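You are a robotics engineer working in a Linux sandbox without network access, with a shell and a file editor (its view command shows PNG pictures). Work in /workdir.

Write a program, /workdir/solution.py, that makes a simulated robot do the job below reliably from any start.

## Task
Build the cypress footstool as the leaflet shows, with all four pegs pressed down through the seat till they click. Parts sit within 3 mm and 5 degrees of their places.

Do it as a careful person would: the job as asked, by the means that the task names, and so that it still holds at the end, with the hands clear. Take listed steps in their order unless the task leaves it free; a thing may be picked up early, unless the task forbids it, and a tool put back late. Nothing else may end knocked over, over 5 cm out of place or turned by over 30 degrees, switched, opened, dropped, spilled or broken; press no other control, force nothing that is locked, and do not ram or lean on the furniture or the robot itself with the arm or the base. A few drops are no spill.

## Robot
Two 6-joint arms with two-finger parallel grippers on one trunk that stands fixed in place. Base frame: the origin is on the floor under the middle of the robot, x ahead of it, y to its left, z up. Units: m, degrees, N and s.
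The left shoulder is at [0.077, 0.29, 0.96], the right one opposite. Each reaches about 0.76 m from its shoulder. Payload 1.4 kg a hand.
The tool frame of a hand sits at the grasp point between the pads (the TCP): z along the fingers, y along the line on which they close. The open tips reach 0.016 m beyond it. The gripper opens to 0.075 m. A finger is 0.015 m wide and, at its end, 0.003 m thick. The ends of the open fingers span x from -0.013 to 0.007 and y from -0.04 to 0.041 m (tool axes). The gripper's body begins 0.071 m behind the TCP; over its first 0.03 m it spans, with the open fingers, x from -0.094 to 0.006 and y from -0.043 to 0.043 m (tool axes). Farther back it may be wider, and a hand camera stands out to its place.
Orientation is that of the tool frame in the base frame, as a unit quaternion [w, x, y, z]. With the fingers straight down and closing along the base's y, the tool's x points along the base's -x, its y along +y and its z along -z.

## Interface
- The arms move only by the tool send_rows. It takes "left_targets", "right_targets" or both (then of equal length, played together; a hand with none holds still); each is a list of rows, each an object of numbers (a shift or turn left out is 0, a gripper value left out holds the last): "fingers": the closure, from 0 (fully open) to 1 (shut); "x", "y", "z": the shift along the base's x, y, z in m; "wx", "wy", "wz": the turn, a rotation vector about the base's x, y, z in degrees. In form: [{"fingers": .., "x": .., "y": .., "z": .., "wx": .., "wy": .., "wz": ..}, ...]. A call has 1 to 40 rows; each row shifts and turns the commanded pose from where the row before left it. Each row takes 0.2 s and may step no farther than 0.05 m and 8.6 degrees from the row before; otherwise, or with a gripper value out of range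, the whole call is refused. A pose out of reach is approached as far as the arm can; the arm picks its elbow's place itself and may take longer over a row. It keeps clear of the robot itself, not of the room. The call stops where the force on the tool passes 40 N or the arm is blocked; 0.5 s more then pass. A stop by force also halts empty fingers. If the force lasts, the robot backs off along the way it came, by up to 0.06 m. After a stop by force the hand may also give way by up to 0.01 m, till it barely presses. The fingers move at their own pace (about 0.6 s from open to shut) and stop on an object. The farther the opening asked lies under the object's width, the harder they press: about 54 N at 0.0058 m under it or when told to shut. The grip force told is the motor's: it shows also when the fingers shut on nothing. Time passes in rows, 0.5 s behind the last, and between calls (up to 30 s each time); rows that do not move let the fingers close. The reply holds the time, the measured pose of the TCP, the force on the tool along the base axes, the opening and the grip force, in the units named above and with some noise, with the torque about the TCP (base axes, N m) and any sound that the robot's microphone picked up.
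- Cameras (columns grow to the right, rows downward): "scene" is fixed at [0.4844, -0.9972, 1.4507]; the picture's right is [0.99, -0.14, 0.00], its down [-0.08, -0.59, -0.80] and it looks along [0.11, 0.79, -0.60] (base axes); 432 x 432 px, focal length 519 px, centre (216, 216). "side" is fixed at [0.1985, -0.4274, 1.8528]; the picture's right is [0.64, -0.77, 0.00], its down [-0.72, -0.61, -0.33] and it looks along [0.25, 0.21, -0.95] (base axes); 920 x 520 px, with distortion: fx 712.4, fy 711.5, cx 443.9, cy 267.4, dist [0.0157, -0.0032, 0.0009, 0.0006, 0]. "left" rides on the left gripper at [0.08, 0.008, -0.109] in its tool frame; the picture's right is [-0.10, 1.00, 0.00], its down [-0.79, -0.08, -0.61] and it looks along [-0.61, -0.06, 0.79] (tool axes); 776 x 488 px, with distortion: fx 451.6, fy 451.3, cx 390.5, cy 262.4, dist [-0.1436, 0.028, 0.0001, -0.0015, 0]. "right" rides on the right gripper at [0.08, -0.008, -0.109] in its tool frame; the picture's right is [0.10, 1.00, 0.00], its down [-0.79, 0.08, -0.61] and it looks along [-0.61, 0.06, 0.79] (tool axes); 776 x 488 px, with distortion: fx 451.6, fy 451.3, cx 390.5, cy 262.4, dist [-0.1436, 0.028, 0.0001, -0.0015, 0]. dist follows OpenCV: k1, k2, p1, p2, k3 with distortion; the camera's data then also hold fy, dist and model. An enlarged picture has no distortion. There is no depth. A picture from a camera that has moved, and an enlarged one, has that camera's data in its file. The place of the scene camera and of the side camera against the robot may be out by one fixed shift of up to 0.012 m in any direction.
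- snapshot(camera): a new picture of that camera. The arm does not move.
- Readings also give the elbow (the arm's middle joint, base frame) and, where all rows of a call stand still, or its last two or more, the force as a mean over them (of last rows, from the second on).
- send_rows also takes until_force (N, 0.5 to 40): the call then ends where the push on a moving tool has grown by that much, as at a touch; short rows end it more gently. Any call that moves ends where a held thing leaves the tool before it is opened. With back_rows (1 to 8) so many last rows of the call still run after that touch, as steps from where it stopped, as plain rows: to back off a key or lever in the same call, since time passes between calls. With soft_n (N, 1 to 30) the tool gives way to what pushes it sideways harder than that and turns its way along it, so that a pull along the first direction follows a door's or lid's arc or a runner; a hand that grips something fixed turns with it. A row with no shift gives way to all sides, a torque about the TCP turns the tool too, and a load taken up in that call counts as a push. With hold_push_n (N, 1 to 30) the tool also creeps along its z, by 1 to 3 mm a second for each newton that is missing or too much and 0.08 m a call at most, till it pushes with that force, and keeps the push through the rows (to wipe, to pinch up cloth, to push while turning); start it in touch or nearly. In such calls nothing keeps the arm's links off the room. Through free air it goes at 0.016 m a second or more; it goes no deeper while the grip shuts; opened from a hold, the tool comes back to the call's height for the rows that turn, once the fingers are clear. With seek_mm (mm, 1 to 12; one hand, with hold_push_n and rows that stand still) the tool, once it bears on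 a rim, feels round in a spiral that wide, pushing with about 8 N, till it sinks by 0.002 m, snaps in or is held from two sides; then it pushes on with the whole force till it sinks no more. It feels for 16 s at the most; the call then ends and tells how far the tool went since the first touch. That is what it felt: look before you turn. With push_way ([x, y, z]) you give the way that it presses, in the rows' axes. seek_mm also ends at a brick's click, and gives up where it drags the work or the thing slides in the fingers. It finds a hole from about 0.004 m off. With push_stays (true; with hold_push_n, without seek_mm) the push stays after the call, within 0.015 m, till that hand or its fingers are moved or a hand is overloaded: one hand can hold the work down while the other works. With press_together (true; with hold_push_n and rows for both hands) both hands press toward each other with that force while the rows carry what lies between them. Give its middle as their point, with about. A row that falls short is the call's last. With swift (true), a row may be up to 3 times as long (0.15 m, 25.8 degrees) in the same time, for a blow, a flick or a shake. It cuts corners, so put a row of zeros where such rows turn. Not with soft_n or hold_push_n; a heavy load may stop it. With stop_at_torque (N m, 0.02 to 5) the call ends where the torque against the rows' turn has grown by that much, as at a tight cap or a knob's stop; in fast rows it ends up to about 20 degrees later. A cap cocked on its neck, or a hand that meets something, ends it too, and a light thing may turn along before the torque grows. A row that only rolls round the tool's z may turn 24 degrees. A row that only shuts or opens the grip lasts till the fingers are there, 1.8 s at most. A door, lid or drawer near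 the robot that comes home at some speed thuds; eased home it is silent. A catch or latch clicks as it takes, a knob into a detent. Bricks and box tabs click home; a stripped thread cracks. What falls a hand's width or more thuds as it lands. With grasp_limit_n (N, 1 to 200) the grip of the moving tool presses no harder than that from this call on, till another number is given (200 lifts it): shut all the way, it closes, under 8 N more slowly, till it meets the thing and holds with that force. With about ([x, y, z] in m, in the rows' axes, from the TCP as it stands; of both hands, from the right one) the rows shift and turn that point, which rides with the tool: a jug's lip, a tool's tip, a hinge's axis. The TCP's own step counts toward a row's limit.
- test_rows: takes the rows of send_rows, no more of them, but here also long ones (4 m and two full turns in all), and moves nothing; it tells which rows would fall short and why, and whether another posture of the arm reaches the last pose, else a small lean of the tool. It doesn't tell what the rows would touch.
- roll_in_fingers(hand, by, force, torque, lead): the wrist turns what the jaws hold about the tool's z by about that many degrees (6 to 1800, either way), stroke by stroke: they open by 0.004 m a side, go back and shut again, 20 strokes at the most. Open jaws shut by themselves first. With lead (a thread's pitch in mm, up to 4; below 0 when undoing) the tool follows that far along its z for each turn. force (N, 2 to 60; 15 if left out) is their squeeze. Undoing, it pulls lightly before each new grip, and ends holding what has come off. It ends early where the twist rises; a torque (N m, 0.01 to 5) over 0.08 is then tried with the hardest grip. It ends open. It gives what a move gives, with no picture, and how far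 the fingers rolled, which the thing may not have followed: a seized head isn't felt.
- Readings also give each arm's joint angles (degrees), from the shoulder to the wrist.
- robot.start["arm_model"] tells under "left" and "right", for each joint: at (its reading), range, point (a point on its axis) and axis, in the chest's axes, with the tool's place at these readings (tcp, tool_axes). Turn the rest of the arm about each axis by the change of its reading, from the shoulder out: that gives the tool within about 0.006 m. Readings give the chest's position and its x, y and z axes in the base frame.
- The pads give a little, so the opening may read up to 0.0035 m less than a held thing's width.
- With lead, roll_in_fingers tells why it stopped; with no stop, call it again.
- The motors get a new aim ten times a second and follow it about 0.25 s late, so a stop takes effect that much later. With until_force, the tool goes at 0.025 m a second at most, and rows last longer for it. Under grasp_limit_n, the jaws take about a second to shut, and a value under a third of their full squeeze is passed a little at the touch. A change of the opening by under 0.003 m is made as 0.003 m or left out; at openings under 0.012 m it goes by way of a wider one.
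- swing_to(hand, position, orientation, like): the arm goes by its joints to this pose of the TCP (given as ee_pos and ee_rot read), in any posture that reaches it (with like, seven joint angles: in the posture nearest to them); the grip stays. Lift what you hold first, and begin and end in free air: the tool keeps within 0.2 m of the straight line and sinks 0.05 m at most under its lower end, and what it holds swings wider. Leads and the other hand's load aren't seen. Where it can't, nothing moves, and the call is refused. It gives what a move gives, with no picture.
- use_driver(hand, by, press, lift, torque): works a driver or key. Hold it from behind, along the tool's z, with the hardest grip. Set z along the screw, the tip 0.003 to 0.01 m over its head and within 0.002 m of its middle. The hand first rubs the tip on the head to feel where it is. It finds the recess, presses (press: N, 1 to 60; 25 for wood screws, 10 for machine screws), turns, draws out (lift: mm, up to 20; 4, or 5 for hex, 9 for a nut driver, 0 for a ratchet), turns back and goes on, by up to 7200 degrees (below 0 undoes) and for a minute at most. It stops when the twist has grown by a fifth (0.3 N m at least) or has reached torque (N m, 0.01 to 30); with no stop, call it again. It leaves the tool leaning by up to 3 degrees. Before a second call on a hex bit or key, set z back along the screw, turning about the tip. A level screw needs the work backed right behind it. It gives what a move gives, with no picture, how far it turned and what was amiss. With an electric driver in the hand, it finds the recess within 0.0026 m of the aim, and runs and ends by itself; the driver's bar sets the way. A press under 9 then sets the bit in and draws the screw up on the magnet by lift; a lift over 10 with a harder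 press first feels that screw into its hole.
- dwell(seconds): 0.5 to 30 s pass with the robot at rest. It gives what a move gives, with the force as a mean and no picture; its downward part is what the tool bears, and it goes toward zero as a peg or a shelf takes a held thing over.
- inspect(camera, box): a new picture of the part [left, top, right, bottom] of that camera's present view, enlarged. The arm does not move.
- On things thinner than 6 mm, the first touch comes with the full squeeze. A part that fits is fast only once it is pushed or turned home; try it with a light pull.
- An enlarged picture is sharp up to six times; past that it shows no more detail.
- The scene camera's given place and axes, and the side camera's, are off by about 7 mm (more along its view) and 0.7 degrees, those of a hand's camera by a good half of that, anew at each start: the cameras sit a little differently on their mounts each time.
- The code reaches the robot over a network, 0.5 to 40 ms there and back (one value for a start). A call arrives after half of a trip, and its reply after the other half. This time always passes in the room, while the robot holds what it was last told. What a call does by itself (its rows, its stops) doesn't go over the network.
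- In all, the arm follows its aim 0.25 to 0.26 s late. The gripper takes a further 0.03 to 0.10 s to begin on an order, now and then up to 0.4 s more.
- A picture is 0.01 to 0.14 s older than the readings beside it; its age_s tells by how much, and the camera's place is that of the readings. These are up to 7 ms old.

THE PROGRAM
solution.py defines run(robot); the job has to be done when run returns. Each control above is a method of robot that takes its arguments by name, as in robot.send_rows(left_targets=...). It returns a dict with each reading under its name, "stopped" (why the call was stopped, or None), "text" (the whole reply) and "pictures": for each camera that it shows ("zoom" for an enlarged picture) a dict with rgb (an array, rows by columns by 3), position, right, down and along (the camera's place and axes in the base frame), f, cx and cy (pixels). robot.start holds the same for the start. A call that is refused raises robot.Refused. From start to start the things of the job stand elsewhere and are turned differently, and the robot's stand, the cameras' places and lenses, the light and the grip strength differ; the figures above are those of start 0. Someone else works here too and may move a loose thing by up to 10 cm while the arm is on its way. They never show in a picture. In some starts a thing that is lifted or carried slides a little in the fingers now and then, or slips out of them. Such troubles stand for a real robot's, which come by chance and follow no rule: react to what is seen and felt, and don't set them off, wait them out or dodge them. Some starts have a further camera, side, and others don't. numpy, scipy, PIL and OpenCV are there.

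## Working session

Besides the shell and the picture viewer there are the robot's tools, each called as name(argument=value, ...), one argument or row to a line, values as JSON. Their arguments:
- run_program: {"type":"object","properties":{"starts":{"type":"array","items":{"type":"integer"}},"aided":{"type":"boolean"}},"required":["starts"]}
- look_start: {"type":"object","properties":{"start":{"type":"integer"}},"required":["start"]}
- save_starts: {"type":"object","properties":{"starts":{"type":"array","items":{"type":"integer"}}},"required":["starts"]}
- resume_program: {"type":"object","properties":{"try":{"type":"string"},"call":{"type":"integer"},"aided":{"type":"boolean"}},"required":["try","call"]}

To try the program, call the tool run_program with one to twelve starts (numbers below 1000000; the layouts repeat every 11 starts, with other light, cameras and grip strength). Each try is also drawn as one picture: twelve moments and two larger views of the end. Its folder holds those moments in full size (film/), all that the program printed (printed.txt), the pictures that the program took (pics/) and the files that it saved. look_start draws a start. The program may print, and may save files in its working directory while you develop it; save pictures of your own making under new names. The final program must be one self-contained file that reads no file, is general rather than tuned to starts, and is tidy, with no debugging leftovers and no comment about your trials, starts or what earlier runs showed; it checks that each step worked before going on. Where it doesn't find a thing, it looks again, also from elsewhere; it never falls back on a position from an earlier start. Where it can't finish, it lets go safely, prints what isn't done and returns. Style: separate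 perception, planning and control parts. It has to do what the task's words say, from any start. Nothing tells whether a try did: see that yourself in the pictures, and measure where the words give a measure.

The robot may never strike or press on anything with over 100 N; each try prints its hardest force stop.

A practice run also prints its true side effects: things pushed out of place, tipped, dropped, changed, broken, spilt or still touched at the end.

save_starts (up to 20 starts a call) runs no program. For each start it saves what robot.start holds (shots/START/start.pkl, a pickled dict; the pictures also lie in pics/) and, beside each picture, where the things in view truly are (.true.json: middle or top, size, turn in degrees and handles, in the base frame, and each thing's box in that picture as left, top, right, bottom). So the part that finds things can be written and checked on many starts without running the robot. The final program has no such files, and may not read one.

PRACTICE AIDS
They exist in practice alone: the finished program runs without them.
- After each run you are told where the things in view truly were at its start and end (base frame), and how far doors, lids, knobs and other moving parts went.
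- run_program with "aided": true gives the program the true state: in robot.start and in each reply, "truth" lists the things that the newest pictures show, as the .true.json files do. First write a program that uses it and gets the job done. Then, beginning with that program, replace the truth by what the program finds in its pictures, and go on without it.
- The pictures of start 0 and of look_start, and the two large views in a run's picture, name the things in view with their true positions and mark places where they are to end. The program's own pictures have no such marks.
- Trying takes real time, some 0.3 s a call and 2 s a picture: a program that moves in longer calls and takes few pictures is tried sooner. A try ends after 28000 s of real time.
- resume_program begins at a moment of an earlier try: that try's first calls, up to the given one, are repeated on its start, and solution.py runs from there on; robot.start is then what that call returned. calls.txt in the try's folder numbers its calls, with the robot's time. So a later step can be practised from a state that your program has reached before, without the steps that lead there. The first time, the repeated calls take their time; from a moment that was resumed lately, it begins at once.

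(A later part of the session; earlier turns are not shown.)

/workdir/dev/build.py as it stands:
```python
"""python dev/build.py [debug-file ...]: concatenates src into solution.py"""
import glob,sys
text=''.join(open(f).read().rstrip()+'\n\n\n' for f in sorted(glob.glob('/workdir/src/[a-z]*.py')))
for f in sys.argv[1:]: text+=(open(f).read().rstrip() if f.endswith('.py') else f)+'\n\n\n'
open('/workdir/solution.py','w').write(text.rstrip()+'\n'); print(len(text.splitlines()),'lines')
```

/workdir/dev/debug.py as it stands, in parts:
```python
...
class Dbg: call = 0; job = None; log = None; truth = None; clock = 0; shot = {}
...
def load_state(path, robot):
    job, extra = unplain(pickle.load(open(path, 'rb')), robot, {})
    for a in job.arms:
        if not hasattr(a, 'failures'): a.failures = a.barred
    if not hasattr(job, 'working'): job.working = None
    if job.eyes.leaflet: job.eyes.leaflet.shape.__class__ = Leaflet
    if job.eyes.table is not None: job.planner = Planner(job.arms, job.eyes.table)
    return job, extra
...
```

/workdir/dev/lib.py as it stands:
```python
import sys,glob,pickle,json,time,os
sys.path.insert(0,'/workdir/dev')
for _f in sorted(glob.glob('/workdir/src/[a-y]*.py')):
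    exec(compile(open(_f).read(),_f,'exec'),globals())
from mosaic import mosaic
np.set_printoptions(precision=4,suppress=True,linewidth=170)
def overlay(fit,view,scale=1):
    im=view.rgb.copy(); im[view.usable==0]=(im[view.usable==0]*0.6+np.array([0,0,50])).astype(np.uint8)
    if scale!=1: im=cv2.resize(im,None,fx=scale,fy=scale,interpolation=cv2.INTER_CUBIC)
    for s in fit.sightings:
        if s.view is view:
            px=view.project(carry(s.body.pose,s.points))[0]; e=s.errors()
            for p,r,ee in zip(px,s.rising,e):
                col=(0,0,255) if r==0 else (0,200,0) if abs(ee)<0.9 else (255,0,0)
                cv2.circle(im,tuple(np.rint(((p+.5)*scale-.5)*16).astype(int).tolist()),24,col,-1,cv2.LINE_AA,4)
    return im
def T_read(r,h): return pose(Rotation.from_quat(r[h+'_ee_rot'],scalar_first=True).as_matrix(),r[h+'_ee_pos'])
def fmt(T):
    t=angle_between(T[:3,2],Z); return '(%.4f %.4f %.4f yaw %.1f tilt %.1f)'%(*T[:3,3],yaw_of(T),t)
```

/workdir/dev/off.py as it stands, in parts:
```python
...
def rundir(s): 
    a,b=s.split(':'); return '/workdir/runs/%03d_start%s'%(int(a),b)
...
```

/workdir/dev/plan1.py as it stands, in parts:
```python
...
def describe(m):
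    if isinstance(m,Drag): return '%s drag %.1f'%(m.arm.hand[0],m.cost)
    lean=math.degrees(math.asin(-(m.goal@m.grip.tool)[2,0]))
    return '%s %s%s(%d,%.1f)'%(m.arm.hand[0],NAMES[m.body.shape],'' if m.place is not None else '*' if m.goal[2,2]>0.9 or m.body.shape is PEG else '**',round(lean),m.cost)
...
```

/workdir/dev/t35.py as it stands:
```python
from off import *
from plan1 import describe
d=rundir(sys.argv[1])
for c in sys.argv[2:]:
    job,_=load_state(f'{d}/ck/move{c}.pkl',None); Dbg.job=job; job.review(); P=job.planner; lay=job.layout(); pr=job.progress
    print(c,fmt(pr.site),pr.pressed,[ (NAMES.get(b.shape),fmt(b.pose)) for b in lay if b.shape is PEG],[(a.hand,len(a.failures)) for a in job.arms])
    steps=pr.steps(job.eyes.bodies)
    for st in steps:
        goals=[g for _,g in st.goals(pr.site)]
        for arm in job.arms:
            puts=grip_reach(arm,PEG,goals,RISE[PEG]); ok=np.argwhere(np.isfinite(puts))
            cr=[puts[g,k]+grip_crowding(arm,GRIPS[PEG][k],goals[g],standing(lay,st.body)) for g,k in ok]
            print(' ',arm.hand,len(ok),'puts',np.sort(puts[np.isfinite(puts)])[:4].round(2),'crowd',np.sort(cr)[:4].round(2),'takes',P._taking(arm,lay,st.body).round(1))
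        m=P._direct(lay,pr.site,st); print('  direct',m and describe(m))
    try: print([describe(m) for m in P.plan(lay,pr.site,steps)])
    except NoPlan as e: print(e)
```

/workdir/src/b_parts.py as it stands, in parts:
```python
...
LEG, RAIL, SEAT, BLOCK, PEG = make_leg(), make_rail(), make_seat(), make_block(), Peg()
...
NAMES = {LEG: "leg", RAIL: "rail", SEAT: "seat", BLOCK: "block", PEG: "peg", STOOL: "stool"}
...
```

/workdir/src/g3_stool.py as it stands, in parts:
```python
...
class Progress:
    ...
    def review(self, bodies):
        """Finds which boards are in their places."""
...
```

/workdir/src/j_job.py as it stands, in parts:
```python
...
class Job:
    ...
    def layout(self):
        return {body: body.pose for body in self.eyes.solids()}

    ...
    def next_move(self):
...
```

```bash
cd /workdir && cat src/i_skills.py src/h_control.py
```

```text
# ======================================================================================
# Control, second part: what a hand does with a part.
# ======================================================================================

TOUCH = 8  # N
FIRST_SQUEEZE, FULL_SQUEEZE = 6, 200  # N; a hard grip would shoot away a peg that is caught by its bevel
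HOLES_IN_LINE = 0.0011  # the seat is set down again if its holes are farther from those of the legs
POISED = {LEG: 0.003, RAIL: 0.034, SEAT: 0.008, PEG: PEG_STARTED + 0.004}  # heights over a part's place for the last look
SHORTFALL = {RAIL: 0.004, SEAT: 0.0025, PEG: 0.005}  # a part that stops this far above its place has met something


def squared_to_pads(shape, in_hand, grip):
    """Where a part lies in the hand once the pads have shut on it."""
    if shape is PEG and grip.width == PEG_THICK:
        rotation = aligning(in_hand[:3, 2], in_hand[:3, 2] * [1, 0, 1])
    else:
        normal = in_hand[:3, :3] @ grip.tool[:3, 1] if shape is not PEG else in_hand[:3, 2]
        rotation = aligning(normal, Y * np.sign(normal[1]))
    squared = pose(rotation) @ in_hand
    squared[1, 3] = inverse(grip.tool)[1, 3]
    return squared


def around(point, reach):
    return point + reach * np.vstack([np.eye(3), -np.eye(3)])


class Hands:
    def __init__(self, robot, arms, eyes):
        self.arms, self.eyes, self.mover = arms, eyes, Mover(robot)

    def other(self, arm):
        return self.arms[arm is self.arms[0]]

    def obstacles(self, arm, *without):
        bodies = [body for body in self.eyes.solids() if body is not arm.load and body not in without]
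        return [(body.shape, body.pose) for body in bodies] + arm_obstacles(self.other(arm))

    def travel(self, arm, joints, opening=None):
        way = None
        if joint_room(joints) > -5:
            way = WayFinder(arm, joints, self.obstacles(arm), self.eyes.table, max(arm.opening, opening or 0)).search()
        if way is None:
            arm.failures.append(joints)
            raise Mishap(f"the {arm.hand} arm finds no free way")
        self.mover.follow(arm, way, opening)

    def park(self, arm, target, watched, busy=()):
        """Takes an arm to where it sees a target and hides none of the watched points from the fixed cameras."""
        lines = [(camera.pose[:3, 3], point) for camera in self.eyes.fixed for point in watched]
        joints = choose_lookout(arm, target, lines, busy)
        if np.abs(joints - arm.joints).max() > 6:
            self.travel(arm, joints, FULL_OPENING)

    def make_way(self, arm, tools):
        """Parks the other arm clear of one that is to work at these poses, looking at the last of them."""
        places = np.array(tools)[:, :3, 3]
        self.park(self.other(arm), places[-1], places[-1:], arm_points(arm, np.nan_to_num(arm.solve(tools))))

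    def unseen(self, arm, focus, close=None, watchers=2):
        """Looks for some bodies with a hand's own camera, and with others too if close gives points to enlarge."""
        views = [self.eyes.view(self.eyes.on_hand[arm])]
        if close is not None:
            views += self.eyes.close_views(arm, focus, close, watchers)
        return self.eyes.find_again(views, focus)

    def look(self, arm, focus, close=None, watchers=2):
        for body in self.unseen(arm, focus, close, watchers):
            raise Mishap(f"the {NAMES[body.shape]} is not where it was expected")

    def approach(self, arm, tool, opening=None):
        """Travels to a true pose, or over it by as much as the arm's height may be in doubt there."""
        margin = 2.5 * arm.height_doubt(np.nan_to_num(arm.solve(tool))) - 0.008
        options = arm.solve([raised(tool, height) for height in np.linspace(max(margin, 0), 0, 4)])
        self.travel(arm, options[np.minimum(arm.room(options), LEAST_ROOM).argmax()], opening)

    def grasp(self, arm, body, grip):
        self.eyes.unsure(body, RELEASED)
        vantage = choose_vantage(arm, body, grip, self.obstacles(arm))
        if vantage is not None:
            self.approach(arm, vantage, grip.opening)
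            self.look(arm, [body])
        self.approach(arm, grip.hover(body.pose), grip.opening)
        self.look(arm, [body], None if body.shape is PEG else body.corners, 1)
        self.mover.settle(arm, grip.hover(body.pose), 0.002)
        self.mover.settle(arm, raised(body.pose @ grip.tool, 0.005), 0.0015)
        self.look(arm, [body])
        where = body.pose
        if body.shape is PEG and not on_end(where):
            self.mover.settle(arm, raised(where @ grip.tool, 0.002), 0.0008)
            if self.mover.lower(arm, 0.008, TOUCH)["stopped"]:
                where = raised(where, np.clip(arm.tool.pose[2, 3] - (where @ grip.tool)[2, 3] + 0.0005, -0.004, 0.004))
        else:
            self.mover.settle(arm, where @ grip.tool, 0.0008)
        self.mover.set_opening(arm, 0.0, grasp_limit_n=FIRST_SQUEEZE)
        self.mover.set_opening(arm, 0.0, grasp_limit_n=FULL_SQUEEZE)
        arm.grip = grip
        if abs(arm.opening - grip.width + 0.001) > 0.004:
            self.back_off(arm)
            raise Mishap(f"the fingers did not shut on the {NAMES[body.shape]}")
        arm.origin = body.pose
        arm.load, arm.in_hand = body, squared_to_pads(body.shape, inverse(arm.tool.pose) @ where, grip)

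    def take(self, arm, body, grip):
        self.grasp(arm, body, grip)
        self.mover.settle(arm, raised(arm.tool.pose, 0.003 + (RISE[body.shape] if body.floor is None else LIFT)), 0.003)

    def steer(self, arm, wanted, within, tries=4):
        """Moves the load to a pose."""
        self.mover.settle(arm, wanted @ inverse(arm.in_hand), within, carry(arm.in_hand, arm.load.shape.corners), tries)

    def line_up(self, arm, aim, height, focus, close):
        """Brings the load to a height over the pose that aim gives, looking and correcting till it is seen there."""
        for _ in range(4):
            self.steer(arm, raised(aim(), height), 0.001)
            self.eyes.unsure(arm.load, SURVEYED)
            self.look(arm, focus, close)
            if miss(arm.load.pose, raised(aim(), height), arm.load.shape.corners) < 0.002:
                return
        raise Mishap(f"the {NAMES[arm.load.shape]} could not be lined up")

    def set_down(self, arm, goal, beyond=0.004):
        """Lowers the load till it rests; gives the height that it then has over its goal."""
        drop = arm.load.pose[2, 3] - goal[2, 3]
        if drop < 0.008 or not self.mover.lower(arm, drop - 0.004, TOUCH, 0.002)["stopped"]:
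            self.mover.lower(arm, arm.load.pose[2, 3] - goal[2, 3] + beyond, TOUCH)
        return arm.load.pose[2, 3] - goal[2, 3]

    def back_off(self, arm):
        self.mover.set_opening(arm, arm.grip.opening)
        self.mover.settle(arm, arm.tool.pose @ shift(z=-arm.grip.back_off), 0.005)

    def let_go(self, arm, goal):
        body, arm.load = arm.load, None
        body.floor = TABLE if carry(goal, body.shape.corners)[:, 2].min() < TABLE + 0.01 else None
        self.eyes.unsure(body, RELEASED)
        self.back_off(arm)

    def set_free(self, arm):
        """Sets whatever a hand holds on what lies under it, and lets go."""
        if arm.load is not None:
            self.mover.lower(arm, arm.load.corners[:, 2].min() - TABLE + 0.005, TOUCH, 0.004)
            self.let_go(arm, arm.load.pose)

    def withdraw(self, arm):
        """Lifts an empty hand away from the table, where things may no longer be as they were known."""
        if arm.load is None:
            goal = choose_retreat(arm, self.obstacles(arm))
            if goal[2, 3] > arm.tool.pose[2, 3] + 0.01:
                self.mover.slide(arm, goal)

    def bring(self, arm, wanted):
        self.approach(arm, wanted @ inverse(arm.in_hand))
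        self.eyes.unsure(arm.load, RELEASED)

    def put_down(self, arm, goal):
        body = arm.load
        self.bring(arm, raised(goal, LIFT))
        if not self.unseen(arm, [body], np.vstack([body.corners, carry(goal, body.shape.corners)]), 1):
            self.steer(arm, raised(goal, 0.004), 0.0015)
        self.set_down(arm, goal, 0.01)
        self.let_go(arm, goal)
        self.look(arm, [body])

    def fit_in(self, arm, aim, built):
        """Puts the load into the stool, at the pose that aim gives."""
        body = arm.load
        self.bring(arm, raised(aim(), RISE[body.shape]))
        if body.shape is PEG:
            focus, close = [body, built[-1]], around(aim()[:3, 3], 0.055)
        else:
            focus = [body, *built[:2]]
            close = np.vstack([carry(aim(), body.shape.corners), *(part.corners for part in focus)])
        self.look(arm, focus, close)
        height = POISED[body.shape]
        for last_try in (False, False, True):
            self.line_up(arm, aim, height, focus, close)
            if body.shape is LEG:
                self.steer(arm, raised(aim(), 0.001), 0.0006, 12)
                break
            self.steer(arm, raised(aim(), height - 0.001), 0.0007, 10)
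            if self.set_down(arm, aim(), 0.0 if body.shape is PEG else 0.004) < SHORTFALL[body.shape]:
                if body.shape is not SEAT or last_try:
                    break
                self.look(arm, focus, close)
                if miss(body.pose, aim(), seat_holes()) < HOLES_IN_LINE:
                    break
            self.mover.settle(arm, raised(arm.tool.pose, aim()[2, 3] + height - body.pose[2, 3]), 0.003)
        else:
            raise Mishap(f"the {NAMES[body.shape]} does not go in")
        self.let_go(arm, aim())
        for part in built:
            self.eyes.unsure(part, SURVEYED)
        if body.shape is PEG:
            body.pose = raised(aim(), PEG_STARTED - PEG_LOOSE)
        self.look(arm, focus, close)

    def press(self, move, hole, stool):
        """Presses a peg home; tells whether it clicked."""
        arm, peg = move.arm, move.body
        rise = PEG_LONG - peg_depth(peg, hole())
        close = around(hole()[:3, 3], 0.055)

        def over_peg(height):
            return pose(move.rotation, carry(hole(), Z * (rise + height)) - move.rotation @ move.tip)

        self.approach(arm, over_peg(0.018), 0.0)
        self.look(arm, [stool])
        self.mover.settle(arm, over_peg(0.005), 0.001)
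        self.look(arm, [stool])
        self.mover.settle(arm, over_peg(0.003), 0.0008)
        clicked = self.mover.push_down(arm, move.tip, rise + 0.014)
        self.mover.settle(arm, over_peg(0.018), 0.005)
        self.eyes.unsure(stool, RELEASED)
        if not clicked:
            self.eyes.unsure(peg, FRESH)
            self.look(arm, [stool, peg], close)
        return clicked

    def shove(self, move):
        """Slides the stool over the table by its seat, which would come off the pegs if it were lifted."""
        arm, stool = move.arm, move.body
        self.grasp(arm, stool, move.grip)
        self.mover.slide(arm, raised(move.goal, 0.002) @ inverse(arm.in_hand), 0.005, until_force=BLOCKED)
        self.mover.lower(arm, 0.005, TOUCH)
        self.let_go(arm, move.goal)
        self.eyes.unsure(stool, FRESH)
        self.look(arm, [stool], stool.corners)

    def drag(self, move):
        arm, seat = move.arm, move.body
        self.eyes.unsure(seat, RELEASED)
        self.approach(arm, raised(seat.pose @ move.hook, 0.035), 0.0)
        self.look(arm, [seat])
        self.mover.settle(arm, raised(seat.pose @ move.hook, 0.016), 0.0015)
        self.look(arm, [seat])
        self.mover.settle(arm, seat.pose @ move.hook, 0.0015)
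        pull = seat.pose[:3, :3] @ move.pull
        self.mover.slide(arm, shift(*pull) @ arm.tool.pose, 0.008)
        self.mover.settle(arm, shift(*-0.005 * unit(pull)) @ arm.tool.pose, 0.003)
        self.mover.settle(arm, raised(arm.tool.pose, 0.035), 0.005)
        seat.pose = move.goal
        self.eyes.unsure(seat, FRESH)
        self.look(arm, [seat])
# ======================================================================================
# Control, first part: moving an arm.
# ======================================================================================

ROWS_PER_CALL = 40
PUSH_STEP, BLOCKED, HARDEST_PUSH = 5.0, 20.0, 34.0  # N


class Mishap(Exception):
    """A step did not go as planned; the job looks round and plans again."""


class Dropped(Mishap):
    def __init__(self, body):
        super().__init__(f"the {NAMES[body.shape]} slipped out of the fingers")
        self.body = body


def eased(poses, longest, widest):
    """Poses along a finely given path, one a row, setting off and arriving gently."""
    efforts = [max(step / longest, spin / widest) for step, spin in itertools.starmap(distance, zip(poses, poses[1:]))]
    done = np.r_[0, np.cumsum(efforts)]
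    speeds = np.ones(math.ceil(done[-1] + 1.8))
    speeds[[1, -2]] = 0.75
    speeds[[0, -1]] = 0.35
    places = np.interp(np.cumsum(speeds) / speeds.sum() * done[-1], done, np.arange(len(poses)))
    return [between(poses[k], poses[k + 1], place - k) for place, k in zip(places, np.minimum(places.astype(int), len(poses) - 2))]


class Mover:
    """Turns true poses of a tool into rows, and keeps the arm's readings up to date."""

    def __init__(self, robot):
        self.robot = robot

    def send(self, arm, readings, opening=None, origin=None, **options):
        """Plays tool poses, given as they will be read; origin is the last one played, if the tool was held off it."""
        rows = [dict(zip(("x", "y", "z", "wx", "wy", "wz"), np.concatenate(difference(*pair)).tolist()))
                for pair in zip([arm.reading if origin is None else origin, *readings], readings)]
        if opening is not None:
            rows[0]["fingers"] = float(np.clip(1 - opening / FULL_OPENING, 0, 1))
        for first in range(0, len(rows), ROWS_PER_CALL):
            try:
                reply = self.robot.send_rows(**{arm.hand + "_targets": rows[first:first + ROWS_PER_CALL]}, **options)
            except self.robot.Refused as refusal:
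                raise Mishap(f"a move was refused: {refusal}") from refusal
            arm.read(reply)
            if reply["stopped"]:
                break
        if arm.load is not None and ("left the tool" in (reply["stopped"] or "") or arm.opening < arm.grip.width - 0.007):
            body, arm.load = arm.load, None
            raise Dropped(body)
        if "out of reach" in reply["text"] and distance(arm.reading, readings[-1])[0] > 0.004:
            arm.failures.append(solve_joints(arm.hand, readings[-1]))
            raise Mishap(f"the {arm.hand} arm fell short of its aim")
        return reply

    def set_opening(self, arm, opening, **options):
        return self.send(arm, [arm.reading], opening, **options)

    def follow(self, arm, corners, opening=None):
        """Goes through these joint readings in free air."""
        pace = (0.045, 8.0) if arm.load is None else (0.022, 6.5)
        readings = [reading for pair in zip([arm.joints, *corners], corners) for reading in eased(tool_pose(arm.hand, np.linspace(*pair, 25)), *pace)]
        reply = self.send(arm, readings, opening)
        if reply["stopped"] or distance(arm.reading, readings[-1])[0] > 0.02:
            raise Mishap(f"the {arm.hand} arm did not arrive: {reply['stopped']}")

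    def reading_for(self, arm, tool):
        joints = arm.solve(tool)
        if joint_room(joints) < -5:
            arm.failures.append(arm.joints)
            raise Mishap(f"the {arm.hand} arm cannot reach its aim")
        return tool_pose(arm.hand, joints)

    def slide(self, arm, tool, step=0.015, opening=None, **options):
        """Goes straight to a true pose; gives the reply."""
        goal = self.reading_for(arm, tool)
        length, angle = distance(arm.reading, goal)
        count = math.ceil(max(length / step, angle / 5, 1))
        return self.send(arm, [between(arm.reading, goal, (k + 1) / count) for k in range(count)], opening, **options)

    def settle(self, arm, tool, within, points=np.zeros((1, 3)), tries=4):
        """Goes straight through free air, and corrects till some points of the tool are read this near to their aims."""
        for k in range(tries):
            wary = {"until_force": BLOCKED} if arm.tool.pose[2, 3] - tool[2, 3] > 0.015 else {}
            reply = self.slide(arm, between(arm.tool.pose, tool, 0.6 if k else 1.0), **wary)
            if reply["stopped"]:
                raise Mishap(f"the {arm.hand} arm was stopped: {reply['stopped']}")
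            if miss(arm.tool.pose, tool, points) < within:
                break

    def push_down(self, arm, tip, deepest):
        """Pushes straight down with a point of the tool, a little harder each time, till it clicks or goes no further.

        The soft joints would let the tip skid, so they are sent further by as much as they give. Tells whether it clicked.
        """
        start, sent, idle_force = arm.tool.pose, arm.reading, arm.force[2]
        force, clicked = 0.0, False

        def loaded(force):
            joints = arm.solve(raised(start, arm.tool.pose[2, 3] - start[2, 3]))
            return tool_pose(arm.hand, joints + joint_give(arm.hand, joints, tip, -force * Z))

        def bear(force):
            wanted = loaded(force)
            rows = math.ceil(distance(sent, wanted)[0] / 0.004) + 1
            return wanted, self.send(arm, [between(sent, wanted, (k + 1) / rows) for k in range(rows)] + [wanted] * 2, origin=sent)

        skid = norm((carry(loaded(PUSH_STEP), tip) - carry(loaded(0.0), tip))[:2])
        step = PUSH_STEP * np.clip(0.002 / max(skid, 1e-6), 0.5, 1)
        for _ in range(40):
            force = min(force, max(arm.force[2] - idle_force, 0) + 0.4 * step) + step
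            sent, reply = bear(force)
            home, clicked = clicked, clicked or any(sound in str(reply.get("heard")) for sound in ("click", "snap"))
            strayed = norm((carry(arm.tool.pose, tip) - carry(start, tip))[:2]) > 0.005
            if reply["stopped"]:
                return clicked
            if home or strayed or force > HARDEST_PUSH or arm.tool.pose[2, 3] < start[2, 3] - deepest:
                break
        bear(0.0)
        return clicked

    def lower(self, arm, depth, force, step=0.001):
        """Goes straight down till it meets this force; gives the reply."""
        return self.slide(arm, raised(arm.tool.pose, -depth), step, until_force=force)
```

```bash
cd /workdir/dev && python build.py debug.py >/dev/null 2>&1; cd /workdir; python dev/build.py dev/debug.py; cd dev; time python t35.py 016:35 376; cat off.py; cat debug.py
```

```text
3016 lines
376 (0.4378 0.0020 0.7400 yaw 90.6 tilt 0.0) {1, 2, 3} [('peg', '(0.5299 0.2396 0.7460 yaw -38.7 tilt 90.0)')] [('left', 1), ('right', 0)]
  left 8 puts [0.12 0.12 0.12 0.12] crowd [inf inf inf inf] takes [0.1 0.3 inf 0.4 0.  0.  inf 0.2 0.1 0.3 inf 0.4 0.  0.  inf 0.2 0.  0.  0.  0.  inf inf inf inf]
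  right 12 puts [0.03 0.03 0.03 0.03] crowd [0.18 0.18 0.18 0.18] takes [inf inf inf inf inf inf inf inf inf inf inf inf inf inf inf inf inf inf inf inf inf inf inf inf]
  direct None
no hand can bring the peg to its place
"""Offline access to a run's checkpoints and pictures."""
from lib import *
def run(robot): pass
exec(compile(open('/workdir/dev/debug.py').read(),'debug.py','exec'),globals())
if not os.environ.get("SAY"): say=lambda *a: None
def pic(d,call):
    files=sorted((f for f in glob.glob(f'{d}/pics/*.json') if 'true' not in f and not f.split('/')[-1].startswith('000')),key=lambda f:int(f.split('/')[-1].split('_')[0]))
    calls=[int(l.split()[0]) for l in open(d+'/calls.txt') if l.split()[-1] in('snapshot','inspect')]
    f=files[calls.index(call)-len(calls)]; p=json.load(open(f)); p['rgb']=cv2.imread(f[:-5]+'.png')[:,:,::-1].copy(); p['call']=call; return p
def rundir(s): 
    a,b=s.split(':'); return '/workdir/runs/%03d_start%s'%(int(a),b)
def looks(d): return sorted(int(f.split('look')[-1][:-4]) for f in glob.glob(d+'/ck/look*.pkl'))
def load_look(d,call):
    job,(vs,focus,more,kw)=load_state(f'{d}/ck/look{call}.pkl',None); Dbg.job=job; Dbg.call=call
    return job,[job.eyes.view(c,pic(d,k)) for c,k in vs],focus,more,kw
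def drawn(view,bodies,width=None):
    im=view.rgb.copy(); im[view.usable==0]=(im[view.usable==0]*0.6+np.array([0,0,50])).astype(np.uint8)
    for b in bodies:
        s=sight(view,b,bodies)
        if s is None: continue
        find_edges(s,3*max(1,s.coarseness/1.2)); e=s.errors()
        for p,r,ee in zip(s.pixels,s.rising,e):
            col=(0,0,255) if r==0 else (0,220,0) if abs(ee)<s.coarseness else (255,0,0)
            cv2.circle(im,tuple(np.rint(p*16).astype(int).tolist()),30,col,-1,cv2.LINE_AA,4)
    return im if width is None else cv2.resize(im,None,fx=width/im.shape[1],fy=width/im.shape[1],interpolation=cv2.INTER_AREA)
if __name__=='__main__':
    d=rundir(sys.argv[1]); ims=[]; labels=[]
    for c in sys.argv[2:]:
        job,views,focus,more,kw=load_look(d,int(c)); job.eyes.track(views,focus,*more,**kw)
        for v in views:
            im=drawn(v,job.eyes.bodies); k=min(int(os.environ.get('W',640))/im.shape[1],int(os.environ.get('W',640))*0.63/im.shape[0])
            ims.append(cv2.resize(im,None,fx=k,fy=k,interpolation=cv2.INTER_AREA)); labels.append('%s %s'%(v.call,v.camera.name))
    mosaic(ims,int(os.environ.get('C',2)),'/workdir/view/m1.png',labels)
# ---- development harness: logs, checkpoints; never part of the final program
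import pickle, io, os, time, traceback
SHARED = dict(LEG=LEG, RAIL=RAIL, SEAT=SEAT, BLOCK=BLOCK, PEG=PEG, STOOL=STOOL)
PLACES = LEG_PLACES + HOLE_PLACES + [RAIL_PLACE, SEAT_PLACE]
class Dbg: call = 0; job = None; log = None; truth = None; clock = 0; shot = {}
def say(*a):
    if Dbg.log: print(*a, file=Dbg.log, flush=True)
    else: print(*a)
def f_(v, k=1, d=1): return '[' + ' '.join('%.*f' % (d, x * k) for x in v) + ']'
def fp(T): return '%s y%.1f t%.1f' % (f_(T[:3, 3], 1000), yaw_of(T), angle_between(T[:3, 2], Z))
def plain(o, memo):
    """Object graph -> plain data, so that it loads under changed code."""
    if isinstance(o, Spy): return ('robot',)
    for k, v in SHARED.items():
        if o is v: return ('shape', k)
    for k, v in enumerate(PLACES):
        if o is v: return ('place', k)
    if isinstance(o, Planner): return ('planner',)
    if isinstance(o, (list, set, tuple)): return (type(o).__name__, [plain(x, memo) for x in o])
    if isinstance(o, dict): return ('dict', [(plain(k, memo), plain(v, memo)) for k, v in o.items()])
    if globals().get(type(o).__name__) is type(o) and hasattr(o, '__dict__'):
        if id(o) in memo: return ('ref', id(o))
        memo[id(o)] = o
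        return ('obj', id(o), type(o).__name__, [(k, plain(v, memo)) for k, v in vars(o).items()])
    return ('val', o)
def unplain(p, robot, memo):
    k = p[0]
    if k == 'robot': return robot
    if k == 'shape': return SHARED[p[1]]
    if k == 'place': return PLACES[p[1]]
    if k == 'planner': return None
    if k in ('list', 'set', 'tuple'): return {'list': list, 'set': set, 'tuple': tuple}[k](unplain(x, robot, memo) for x in p[1])
    if k == 'dict': return {unplain(a, robot, memo): unplain(b, robot, memo) for a, b in p[1]}
    if k == 'ref': return memo[p[1]]
    if k == 'obj':
        o = memo[p[1]] = object.__new__(globals()[p[2]])
        for name, v in p[3]: setattr(o, name, unplain(v, robot, memo))
        return o
    return p[1]
def save_state(name, extra=None):
    os.makedirs('ck', exist_ok=True)
    pickle.dump(plain((Dbg.job, extra), {}), open('ck/%s.pkl' % name, 'wb'))
def load_state(path, robot):
    job, extra = unplain(pickle.load(open(path, 'rb')), robot, {})
    for a in job.arms:
        if not hasattr(a, 'failures'): a.failures = a.barred
    if not hasattr(job, 'working'): job.working = None
    if job.eyes.leaflet: job.eyes.leaflet.shape.__class__ = Leaflet
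    if job.eyes.table is not None: job.planner = Planner(job.arms, job.eyes.table)
    return job, extra
class Spy:
    def __init__(s, robot): s._r = robot; s.start = robot.start; s.Refused = robot.Refused
    def __getattr__(s, name):
        def call(**kw):
            r = getattr(s._r, name)(**kw); Dbg.call += 1; Dbg.clock = r.get('clock', Dbg.clock)
            if 'truth' in r and r['pictures']: Dbg.truth = r['truth']
            for p in r['pictures'].values(): p['call'] = Dbg.call
            if name in ('snapshot', 'inspect'): return r
            hand = next((h for h in SIDES if h + '_targets' in kw), None); line = '%d %.0fs %s' % (Dbg.call, Dbg.clock, name)
            if hand:
                rows = kw[hand + '_targets']; tot = np.array([[w.get(k, 0) for k in ('x', 'y', 'z', 'wx', 'wy', 'wz')] for w in rows]).sum(0)
                arm = next(a for a in Dbg.job.arms if a.hand == hand); now = np.array(r[hand + '_ee_pos'])
                line = '%d %.0fs %s n%d cmd%s %.1fd got%s F%s w%.1f g%.0f %s' % (Dbg.call, Dbg.clock, hand[0], len(rows), f_(tot[:3], 1000), norm(tot[3:]), f_(now - arm.reading[:3, 3], 1000),
                        f_(r[hand + '_contact_force'], 1, 0), r[hand + '_width'] * 1000, r[hand + '_finger_force'], {k: v for k, v in kw.items() if 'targets' not in k} or '')
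            known = ('clock', 'left_', 'right_', 'chest ', 'truth', 'left joints', 'right joints')
            more = [l for l in r['text'].splitlines() if not l.startswith(known + ('stopped',))]
            say('  ', line, 'STOP ' + str(r['stopped']).replace('the force on the tool changed by as much as was asked; the commanded pose now lies on the row\'s line, as far along as the tool got', 'touch')[8:] if r['stopped'] else '', ' | '.join(more)[:300], [k for k in r if not k.startswith(known) and k not in ('stopped', 'text', 'pictures')] or '')
            return r
        return call
def truth_error(body):
    best = None
    for t in Dbg.truth or []:
        if NAMES[body.shape] in t['name']:
            d = body.middle - t['centre']
            if best is None or norm(d) < norm(best[0]): best = d, t
    return best
_view, _track = Eyes.view, Eyes.track
def view(self, camera, picture=None):
    picture = picture or self.picture(camera); v = _view(self, camera, picture); v.call = picture.get('call'); return v
def track(self, views, focus=(), *more, **kw):
    if Dbg.log: save_state('look%d' % Dbg.call, ([(v.camera, v.call) for v in views], list(focus), more, kw))
    before = {b: b.pose for b in self.bodies}; tools = [a.tool.pose for a in self.arms]; sig = {a: np.sqrt(np.diag(a.tool_doubt())[:3]) for a in self.arms}; t0 = time.process_time()
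    out = _track(self, views, focus, *more, **kw)
    text = []
    for b, sup in out.items():
        share, n = sup.share, sup.counts.sum()
        if b not in focus and share > 0.7: continue
        d, a = difference(before[b], b.pose)
        text.append('%s%s %.2f/%d' % (NAMES[b.shape][0].upper() if b in focus else NAMES[b.shape][0], '*' * any(x.load is b for x in self.arms), share, n) + ('!' if b in focus and share >= SEEN and not sup.is_firm else '') + (' d%s %.1f' % (f_(d, 1000), norm(a)) if b in focus and len(focus) < 4 and norm(d) > 3e-4 else ''))
    say(' look', Dbg.call, ''.join(v.camera.name[0] if v.camera.arm else v.camera.name[1] for v in views), '%.1fs' % (time.process_time() - t0), ' '.join(text), 'tool',
        *['%s%s %.1f s%s' % (a.hand[0], f_(difference(t, a.tool.pose)[0], 1000), distance(t, a.tool.pose)[1], f_(sig[a], 1000, 0)) for a, t in zip(self.arms, tools) if distance(t, a.tool.pose)[0] > 5e-4])
    return out
Eyes.view, Eyes.track = view, track
def traced(cls, name, describe=lambda *a, **k: ''):
    inner = getattr(cls, name)
    def outer(self, *a, **k):
        say(name, *[x.hand if isinstance(x, Arm) else NAMES[x.shape] + ' ' + fp(x.pose) if isinstance(x, Body) else '' for x in a], describe(self, *a, **k))
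        return inner(self, *a, **k)
    setattr(cls, name, outer)
for _n in ('park', 'take', 'let_go', 'put_down', 'fit_in', 'press', 'drag', 'shove', 'withdraw'):
    if hasattr(Hands, _n): traced(Hands, _n)
for _n in ('survey', 'search'): traced(Job, _n)
_step, _review, _note = Job.step, Job.review, Job.note
def step(self):
    save_state('move%d' % Dbg.call); s = self.progress
    say('== step at call', Dbg.call, '%.0fs' % Dbg.clock, time.strftime('%H:%M:%S'))
    if Dbg.call >= globals().get('LAST_CALL', 1e9) or (s and len(s.built) >= globals().get('LAST_BUILT', 9)): raise SystemExit
    return _step(self)
def review(self):
    try: _review(self)
    finally:
        s = self.progress
        if s:
            back = inverse(s.site); near = [(b, p) for b in self.eyes.bodies + [b for b in s.built if b not in self.eyes.bodies and not s.pressed] for sh, p in [(LEG, LEG_PLACES[0]), (LEG, LEG_PLACES[1]), (RAIL, RAIL_PLACE), (SEAT, SEAT_PLACE)] if b.shape is sh and norm(b.pose[:3, 3] - (s.site @ p)[:3, 3]) < 0.02]
            say('= site', fp(s.site), 'built', len(s.built), *[NAMES[b.shape] + fp(inverse(p) @ back @ facing_like(b.pose, s.site)) for b, p in near], {k: round(float(peg_depth(p, s.holes()[k])) * 1000, 1) for k, p in s.filling(self.eyes.all(PEG)).items()} or '', s.pressed or '', [NAMES[m] for m in self.eyes.missing()] or '')
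def note(self, trouble):
    say('!! TROUBLE at', Dbg.call, trouble, '<', *[f.name for f in traceback.extract_tb(trouble.__traceback__)[2:] if f.name not in ('outer', 'step')])
    if self.troubles >= globals().get('LAST_TROUBLE', 99): raise SystemExit
    _note(self, trouble)
Job.step, Job.review, Job.note = step, review, note
_init = Job.__init__
def init(self, robot): Dbg.job = self; _init(self, robot)
Job.__init__ = init
_run = run
def run(robot):
    Dbg.log = open('log.txt', 'w'); spy = Spy(robot); Dbg.call = 0
    try:
        if 'RESUME' in globals():
            Dbg.call = int(RESUME.rstrip('.pkl').split('move')[-1]); job, _ = load_state(RESUME, spy); Dbg.job = job
            globals().get('resumed', lambda job: None)(job); Job.__new__ = lambda cls, robot: job; Job.__init__ = lambda *a: None; _run(spy)
        else: _run(spy)
    except SystemExit: pass
    except Exception:
        say(traceback.format_exc()); print(traceback.format_exc()[-400:])
    print('calls', Dbg.call, 'clock', Dbg.clock)
real	0m2.298s
user	0m2.262s
sys	0m0.244s
```

View /workdir/runs/016_start35/film.png

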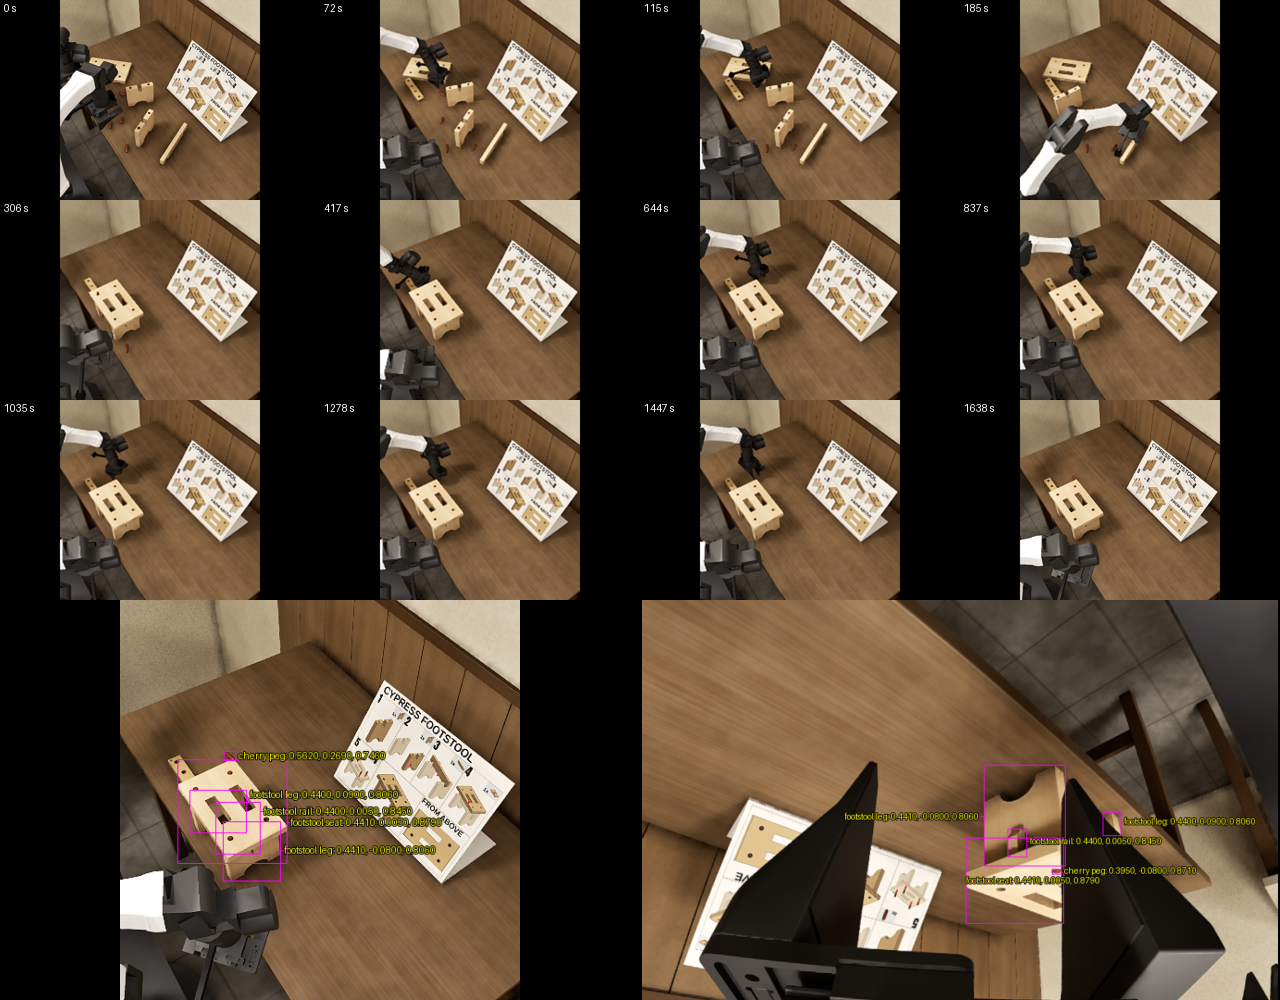

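```bash
cd /workdir/dev && grep -E "^(==|=|!!|take|put_down|fit_in|press)" ../runs/016_start35/log.txt | head -90 | cut -c1-170; cat plan1.py | head -40; cat > t3.py <<'E'
from off import *
from plan1 import describe
for a in sys.argv[1:]:
    r,s,c=a.split(':'); d=rundir(r+':'+s)
    job,_=load_state(f'{d}/ck/move{c}.pkl',None); Dbg.job=job; job.review(); pr=job.progress; t=time.time()
    print(a,fmt(pr.site),pr.pressed,[ (NAMES.get(b.shape),fmt(b.pose)) for b in job.layout() if b.shape is PEG])
    try: m=job.next_move(); print('  ',describe(m),fmt(m.goal))
    except NoPlan as e: print('  ',e)
    print('  %.1fs'%(time.time()-t))
E
python t3.py 016:35:376 016:42:542
```

```text
== step at call 0 0s 14:02:14
= site [440.0 0.0 740.0] y90.0 t0.0 built 0   
take right peg [390.7 -5.6 746.0] y-125.9 t90.1  
put_down right  
== step at call 27 62s 14:06:00
= site [440.0 0.0 740.0] y90.0 t0.0 built 0   
take left peg [534.9 142.7 746.0] y-82.8 t90.0  
!! TROUBLE at 39 the peg is not where it was expected < take look
== step at call 39 76s 14:06:38
= site [440.0 0.0 740.0] y90.0 t0.0 built 0   
take left peg [449.9 -11.0 746.0] y-133.5 t90.0  
put_down left  
== step at call 63 122s 14:08:22
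= site [440.0 0.0 740.0] y90.0 t0.0 built 0   
take right leg [502.0 -148.9 740.0] y118.2 t0.0  
put_down right  
== step at call 83 146s 14:09:24
= site [438.7 1.7 740.0] y90.1 t0.0 built 1 leg[-0.0 0.0 0.0] y-0.0 t0.0   
take left leg [590.9 38.6 740.0] y71.7 t0.0  
fit_in left   
== step at call 117 176s 14:11:02
= site [437.9 1.9 740.0] y90.5 t0.0 built 2 leg[0.2 0.0 0.0] y-0.4 t0.1 leg[-0.2 -0.2 0.1] y-0.3 t0.0   
take right rail [585.9 -269.9 740.0] y25.4 t0.0  
fit_in right   
== step at call 149 213s 14:12:46
= site [437.8 1.9 740.0] y90.6 t0.0 built 3 leg[0.1 0.1 0.0] y-0.2 t0.0 leg[-0.2 -0.1 -0.1] y-0.3 t0.0 rail[0.3 -0.0 0.8] y0.2 t0.2   
take left seat [551.3 340.7 740.0] y135.7 t0.0  
fit_in left   
== step at call 191 254s 14:14:58
= site [438.9 1.6 740.0] y90.7 t0.0 built 4 leg[0.1 1.0 0.0] y-0.3 t0.0 leg[0.9 0.9 0.0] y0.2 t0.0 rail[1.2 1.2 1.3] y0.3 t0.5 seat[0.0 0.2 -0.0] y-0.0 t0.1   
take right peg [502.1 -229.5 746.0] y-175.9 t90.0  
fit_in right   
== step at call 227 299s 14:16:53
= site [438.2 2.0 740.0] y90.7 t0.1 built 4 leg[-0.4 0.3 -0.1] y-0.3 t0.1 leg[0.4 0.2 0.0] y0.1 t0.1 rail[0.8 0.8 1.3] y0.3 t0.4 seat[-0.5 -0.2 -0.1] y-0.0 t0.2 {3: 24.2}
press   stool [438.2 2.0 740.0] y90.7 t0.1 
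== step at call 243 325s 14:17:48
= site [438.3 2.1 740.0] y90.6 t0.0 built 4  {3} 
take right peg [394.4 -162.6 746.0] y-166.2 t90.0  
fit_in right   
!! TROUBLE at 259 the peg slipped out of the fingers < fit_in bring approach travel follow send
== step at call 259 345s 14:18:34
= site [438.1 2.1 740.0] y90.7 t0.0 built 4  {3} 
take right peg [444.2 -295.4 746.0] y-95.5 t90.0  
fit_in right   
== step at call 294 385s 14:20:21
= site [438.2 1.8 740.0] y90.8 t0.1 built 4 {1: 23.8} {3} 
press   stool [438.2 1.8 740.0] y90.8 t0.1 
== step at call 308 407s 14:21:11
= site [438.3 1.6 740.0] y90.8 t0.0 built 4  {1, 3} 
take left peg [528.0 175.6 746.0] y-34.1 t90.0  
fit_in left   
== step at call 339 443s 14:22:57
= site [438.1 2.1 740.0] y90.8 t0.0 built 4 {2: 24.4} {1, 3} 
press   stool [438.1 2.1 740.0] y90.8 t0.0 
== step at call 355 469s 14:24:07
= site [438.3 2.2 740.0] y90.7 t0.0 built 4  {1, 2, 3} 
take left peg [461.7 208.1 746.0] y175.8 t90.0  
put_down left  
== step at call 376 493s 14:24:58
= site [437.8 2.0 740.0] y90.6 t0.0 built 4  {1, 2, 3} 
take left peg [529.7 238.5 746.0] y30.3 t90.0  
put_down left  
== step at call 395 515s 14:25:40
= site [437.8 1.8 740.0] y90.8 t0.0 built 4  {1, 2, 3} 
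take left peg [529.7 235.5 746.0] y157.2 t90.0  
put_down left  
== step at call 416 535s 14:26:27
= site [437.8 1.7 740.0] y90.9 t0.0 built 4  {1, 2, 3} 
take left peg [530.8 241.6 746.0] y28.1 t90.0  
put_down left  
== step at call 435 555s 14:27:20
= site [438.0 1.5 740.0] y90.8 t0.0 built 4  {1, 2, 3} 
take left peg [553.6 243.5 746.0] y117.7 t90.0  
put_down left  
== step at call 456 575s 14:28:09
= site [438.4 1.6 740.0] y90.8 t0.0 built 4  {1, 2, 3} 
take left peg [555.2 241.8 746.0] y91.7 t90.0  
put_down left  
== step at call 476 594s 14:28:57
= site [438.5 1.6 740.0] y90.7 t0.0 built 4  {1, 2, 3} 
take left peg [554.7 239.3 746.0] y113.9 t90.0  
put_down left  
== step at call 496 613s 14:29:50
= site [438.5 1.6 740.0] y90.7 t0.0 built 4  {1, 2, 3} 
take left peg [553.6 243.0 746.0] y118.1 t90.0  
put_down left  
== step at call 516 631s 14:30:42
= site [438.5 1.7 740.0] y90.7 t0.0 built 4  {1, 2, 3} 
take left peg [554.0 241.4 746.0] y117.0 t90.0  
put_down left  
from off import *
SH={v:k for k,v in NAMES.items()}
def world_of(i):
    W=pickle.load(open(f'/workdir/dev/world{i}.pkl','rb')); lay={}
    for n,T in W['bodies']: lay[Body(SH[n],T)]=T
    if W['leaflet']: lay[Body(Shape(W['leaflet'][0]),W['leaflet'][1])]=W['leaflet'][1]
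    S=pickle.load(open(f'/workdir/shots/{i}/start.pkl','rb')); arms=[Arm(h,S) for h in SIDES]
    for a,e in zip(arms,W['errors']): a.errors=e
    return lay,arms,Table(*W['table'])
def draw(lay,moves,site):
    im=np.full((300,560,3),255,np.uint8)
    def px(p): return (int((0.7-p[1])/0.0025),int((0.9-p[0])/0.0025))
    def poly(sh,T,c): cv2.polylines(im,[np.array([px(q) for q in footprints(sh,[T])[0]])],True,c,1)
    for b,T in lay.items(): poly(b.shape,T,(0,0,0))
    poly(STOOL,site,(0,160,0))
    cur=dict(lay)
    for m in moves:
        c=(255,0,0) if m.arm.hand=='left' else (0,0,255)
        poly(m.body.shape,m.goal,c); cv2.arrowedLine(im,px(cur[m.body][:3,3]),px(m.goal[:3,3]),c,1,tipLength=0.05); cur[m.body]=m.goal
    return im
def describe(m):
    if isinstance(m,Drag): return '%s drag %.1f'%(m.arm.hand[0],m.cost)
    lean=math.degrees(math.asin(-(m.goal@m.grip.tool)[2,0]))
    return '%s %s%s(%d,%.1f)'%(m.arm.hand[0],NAMES[m.body.shape],'' if m.place is not None else '*' if m.goal[2,2]>0.9 or m.body.shape is PEG else '**',round(lean),m.cost)
if __name__=='__main__':
  ims=[]
  for i in (map(int,sys.argv[1:]) if len(sys.argv)>1 else range(11)):
    lay,arms,table=world_of(i); P=Planner(arms,table)
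    of=lambda sh:[b for b in lay if b.shape is sh]
    parts=(of(LEG),of(RAIL)[0],of(SEAT)[0],of(PEG)); t0=time.time()
    try: site,order=P.choose_site(lay,parts)
    except NoPlan as e: print(i,e,time.time()-t0); continue
    t1=time.time()
    steps=[Step(l,[p]) for l,p in order if not is_at(lay[l],site@p,*LEG_FIT)]+[Step(parts[1],[RAIL_PLACE]),Step(parts[2],[SEAT_PLACE])]+[Step(p,HOLE_PLACES) for p in parts[3]]
    moves=list(P.plan(lay,site,steps))
    print(i,fmt(site)[:-10],'%.1f+%.1fs'%(t1-t0,time.time()-t1),len(moves),'%.1f'%sum(m.cost for m in moves),' '.join(map(describe,moves)))
    ims.append(draw(lay,moves,site))
  mosaic(ims,3,'view/m%s.png'%os.environ.get('M','1'),range(len(ims)),1.0)
016:35:376 (0.4378 0.0020 0.7400 yaw 90.6 tilt 0.0) {1, 2, 3} [('peg', '(0.5299 0.2396 0.7460 yaw -38.7 tilt 90.0)')]
   l stool*(22,0.1) (0.4678 0.0023 0.7400 yaw 90.6 tilt 0.0)
  2.4s
016:42:542 (0.4612 0.1020 0.7400 yaw 75.3 tilt 0.0) {0, 1, 3} [('peg', '(0.3411 0.0724 0.7460 yaw -70.8 tilt 90.0)')]
   r stool*(40,0.4) (0.4902 0.0944 0.7400 yaw 75.3 tilt 0.0)
  2.1s
```

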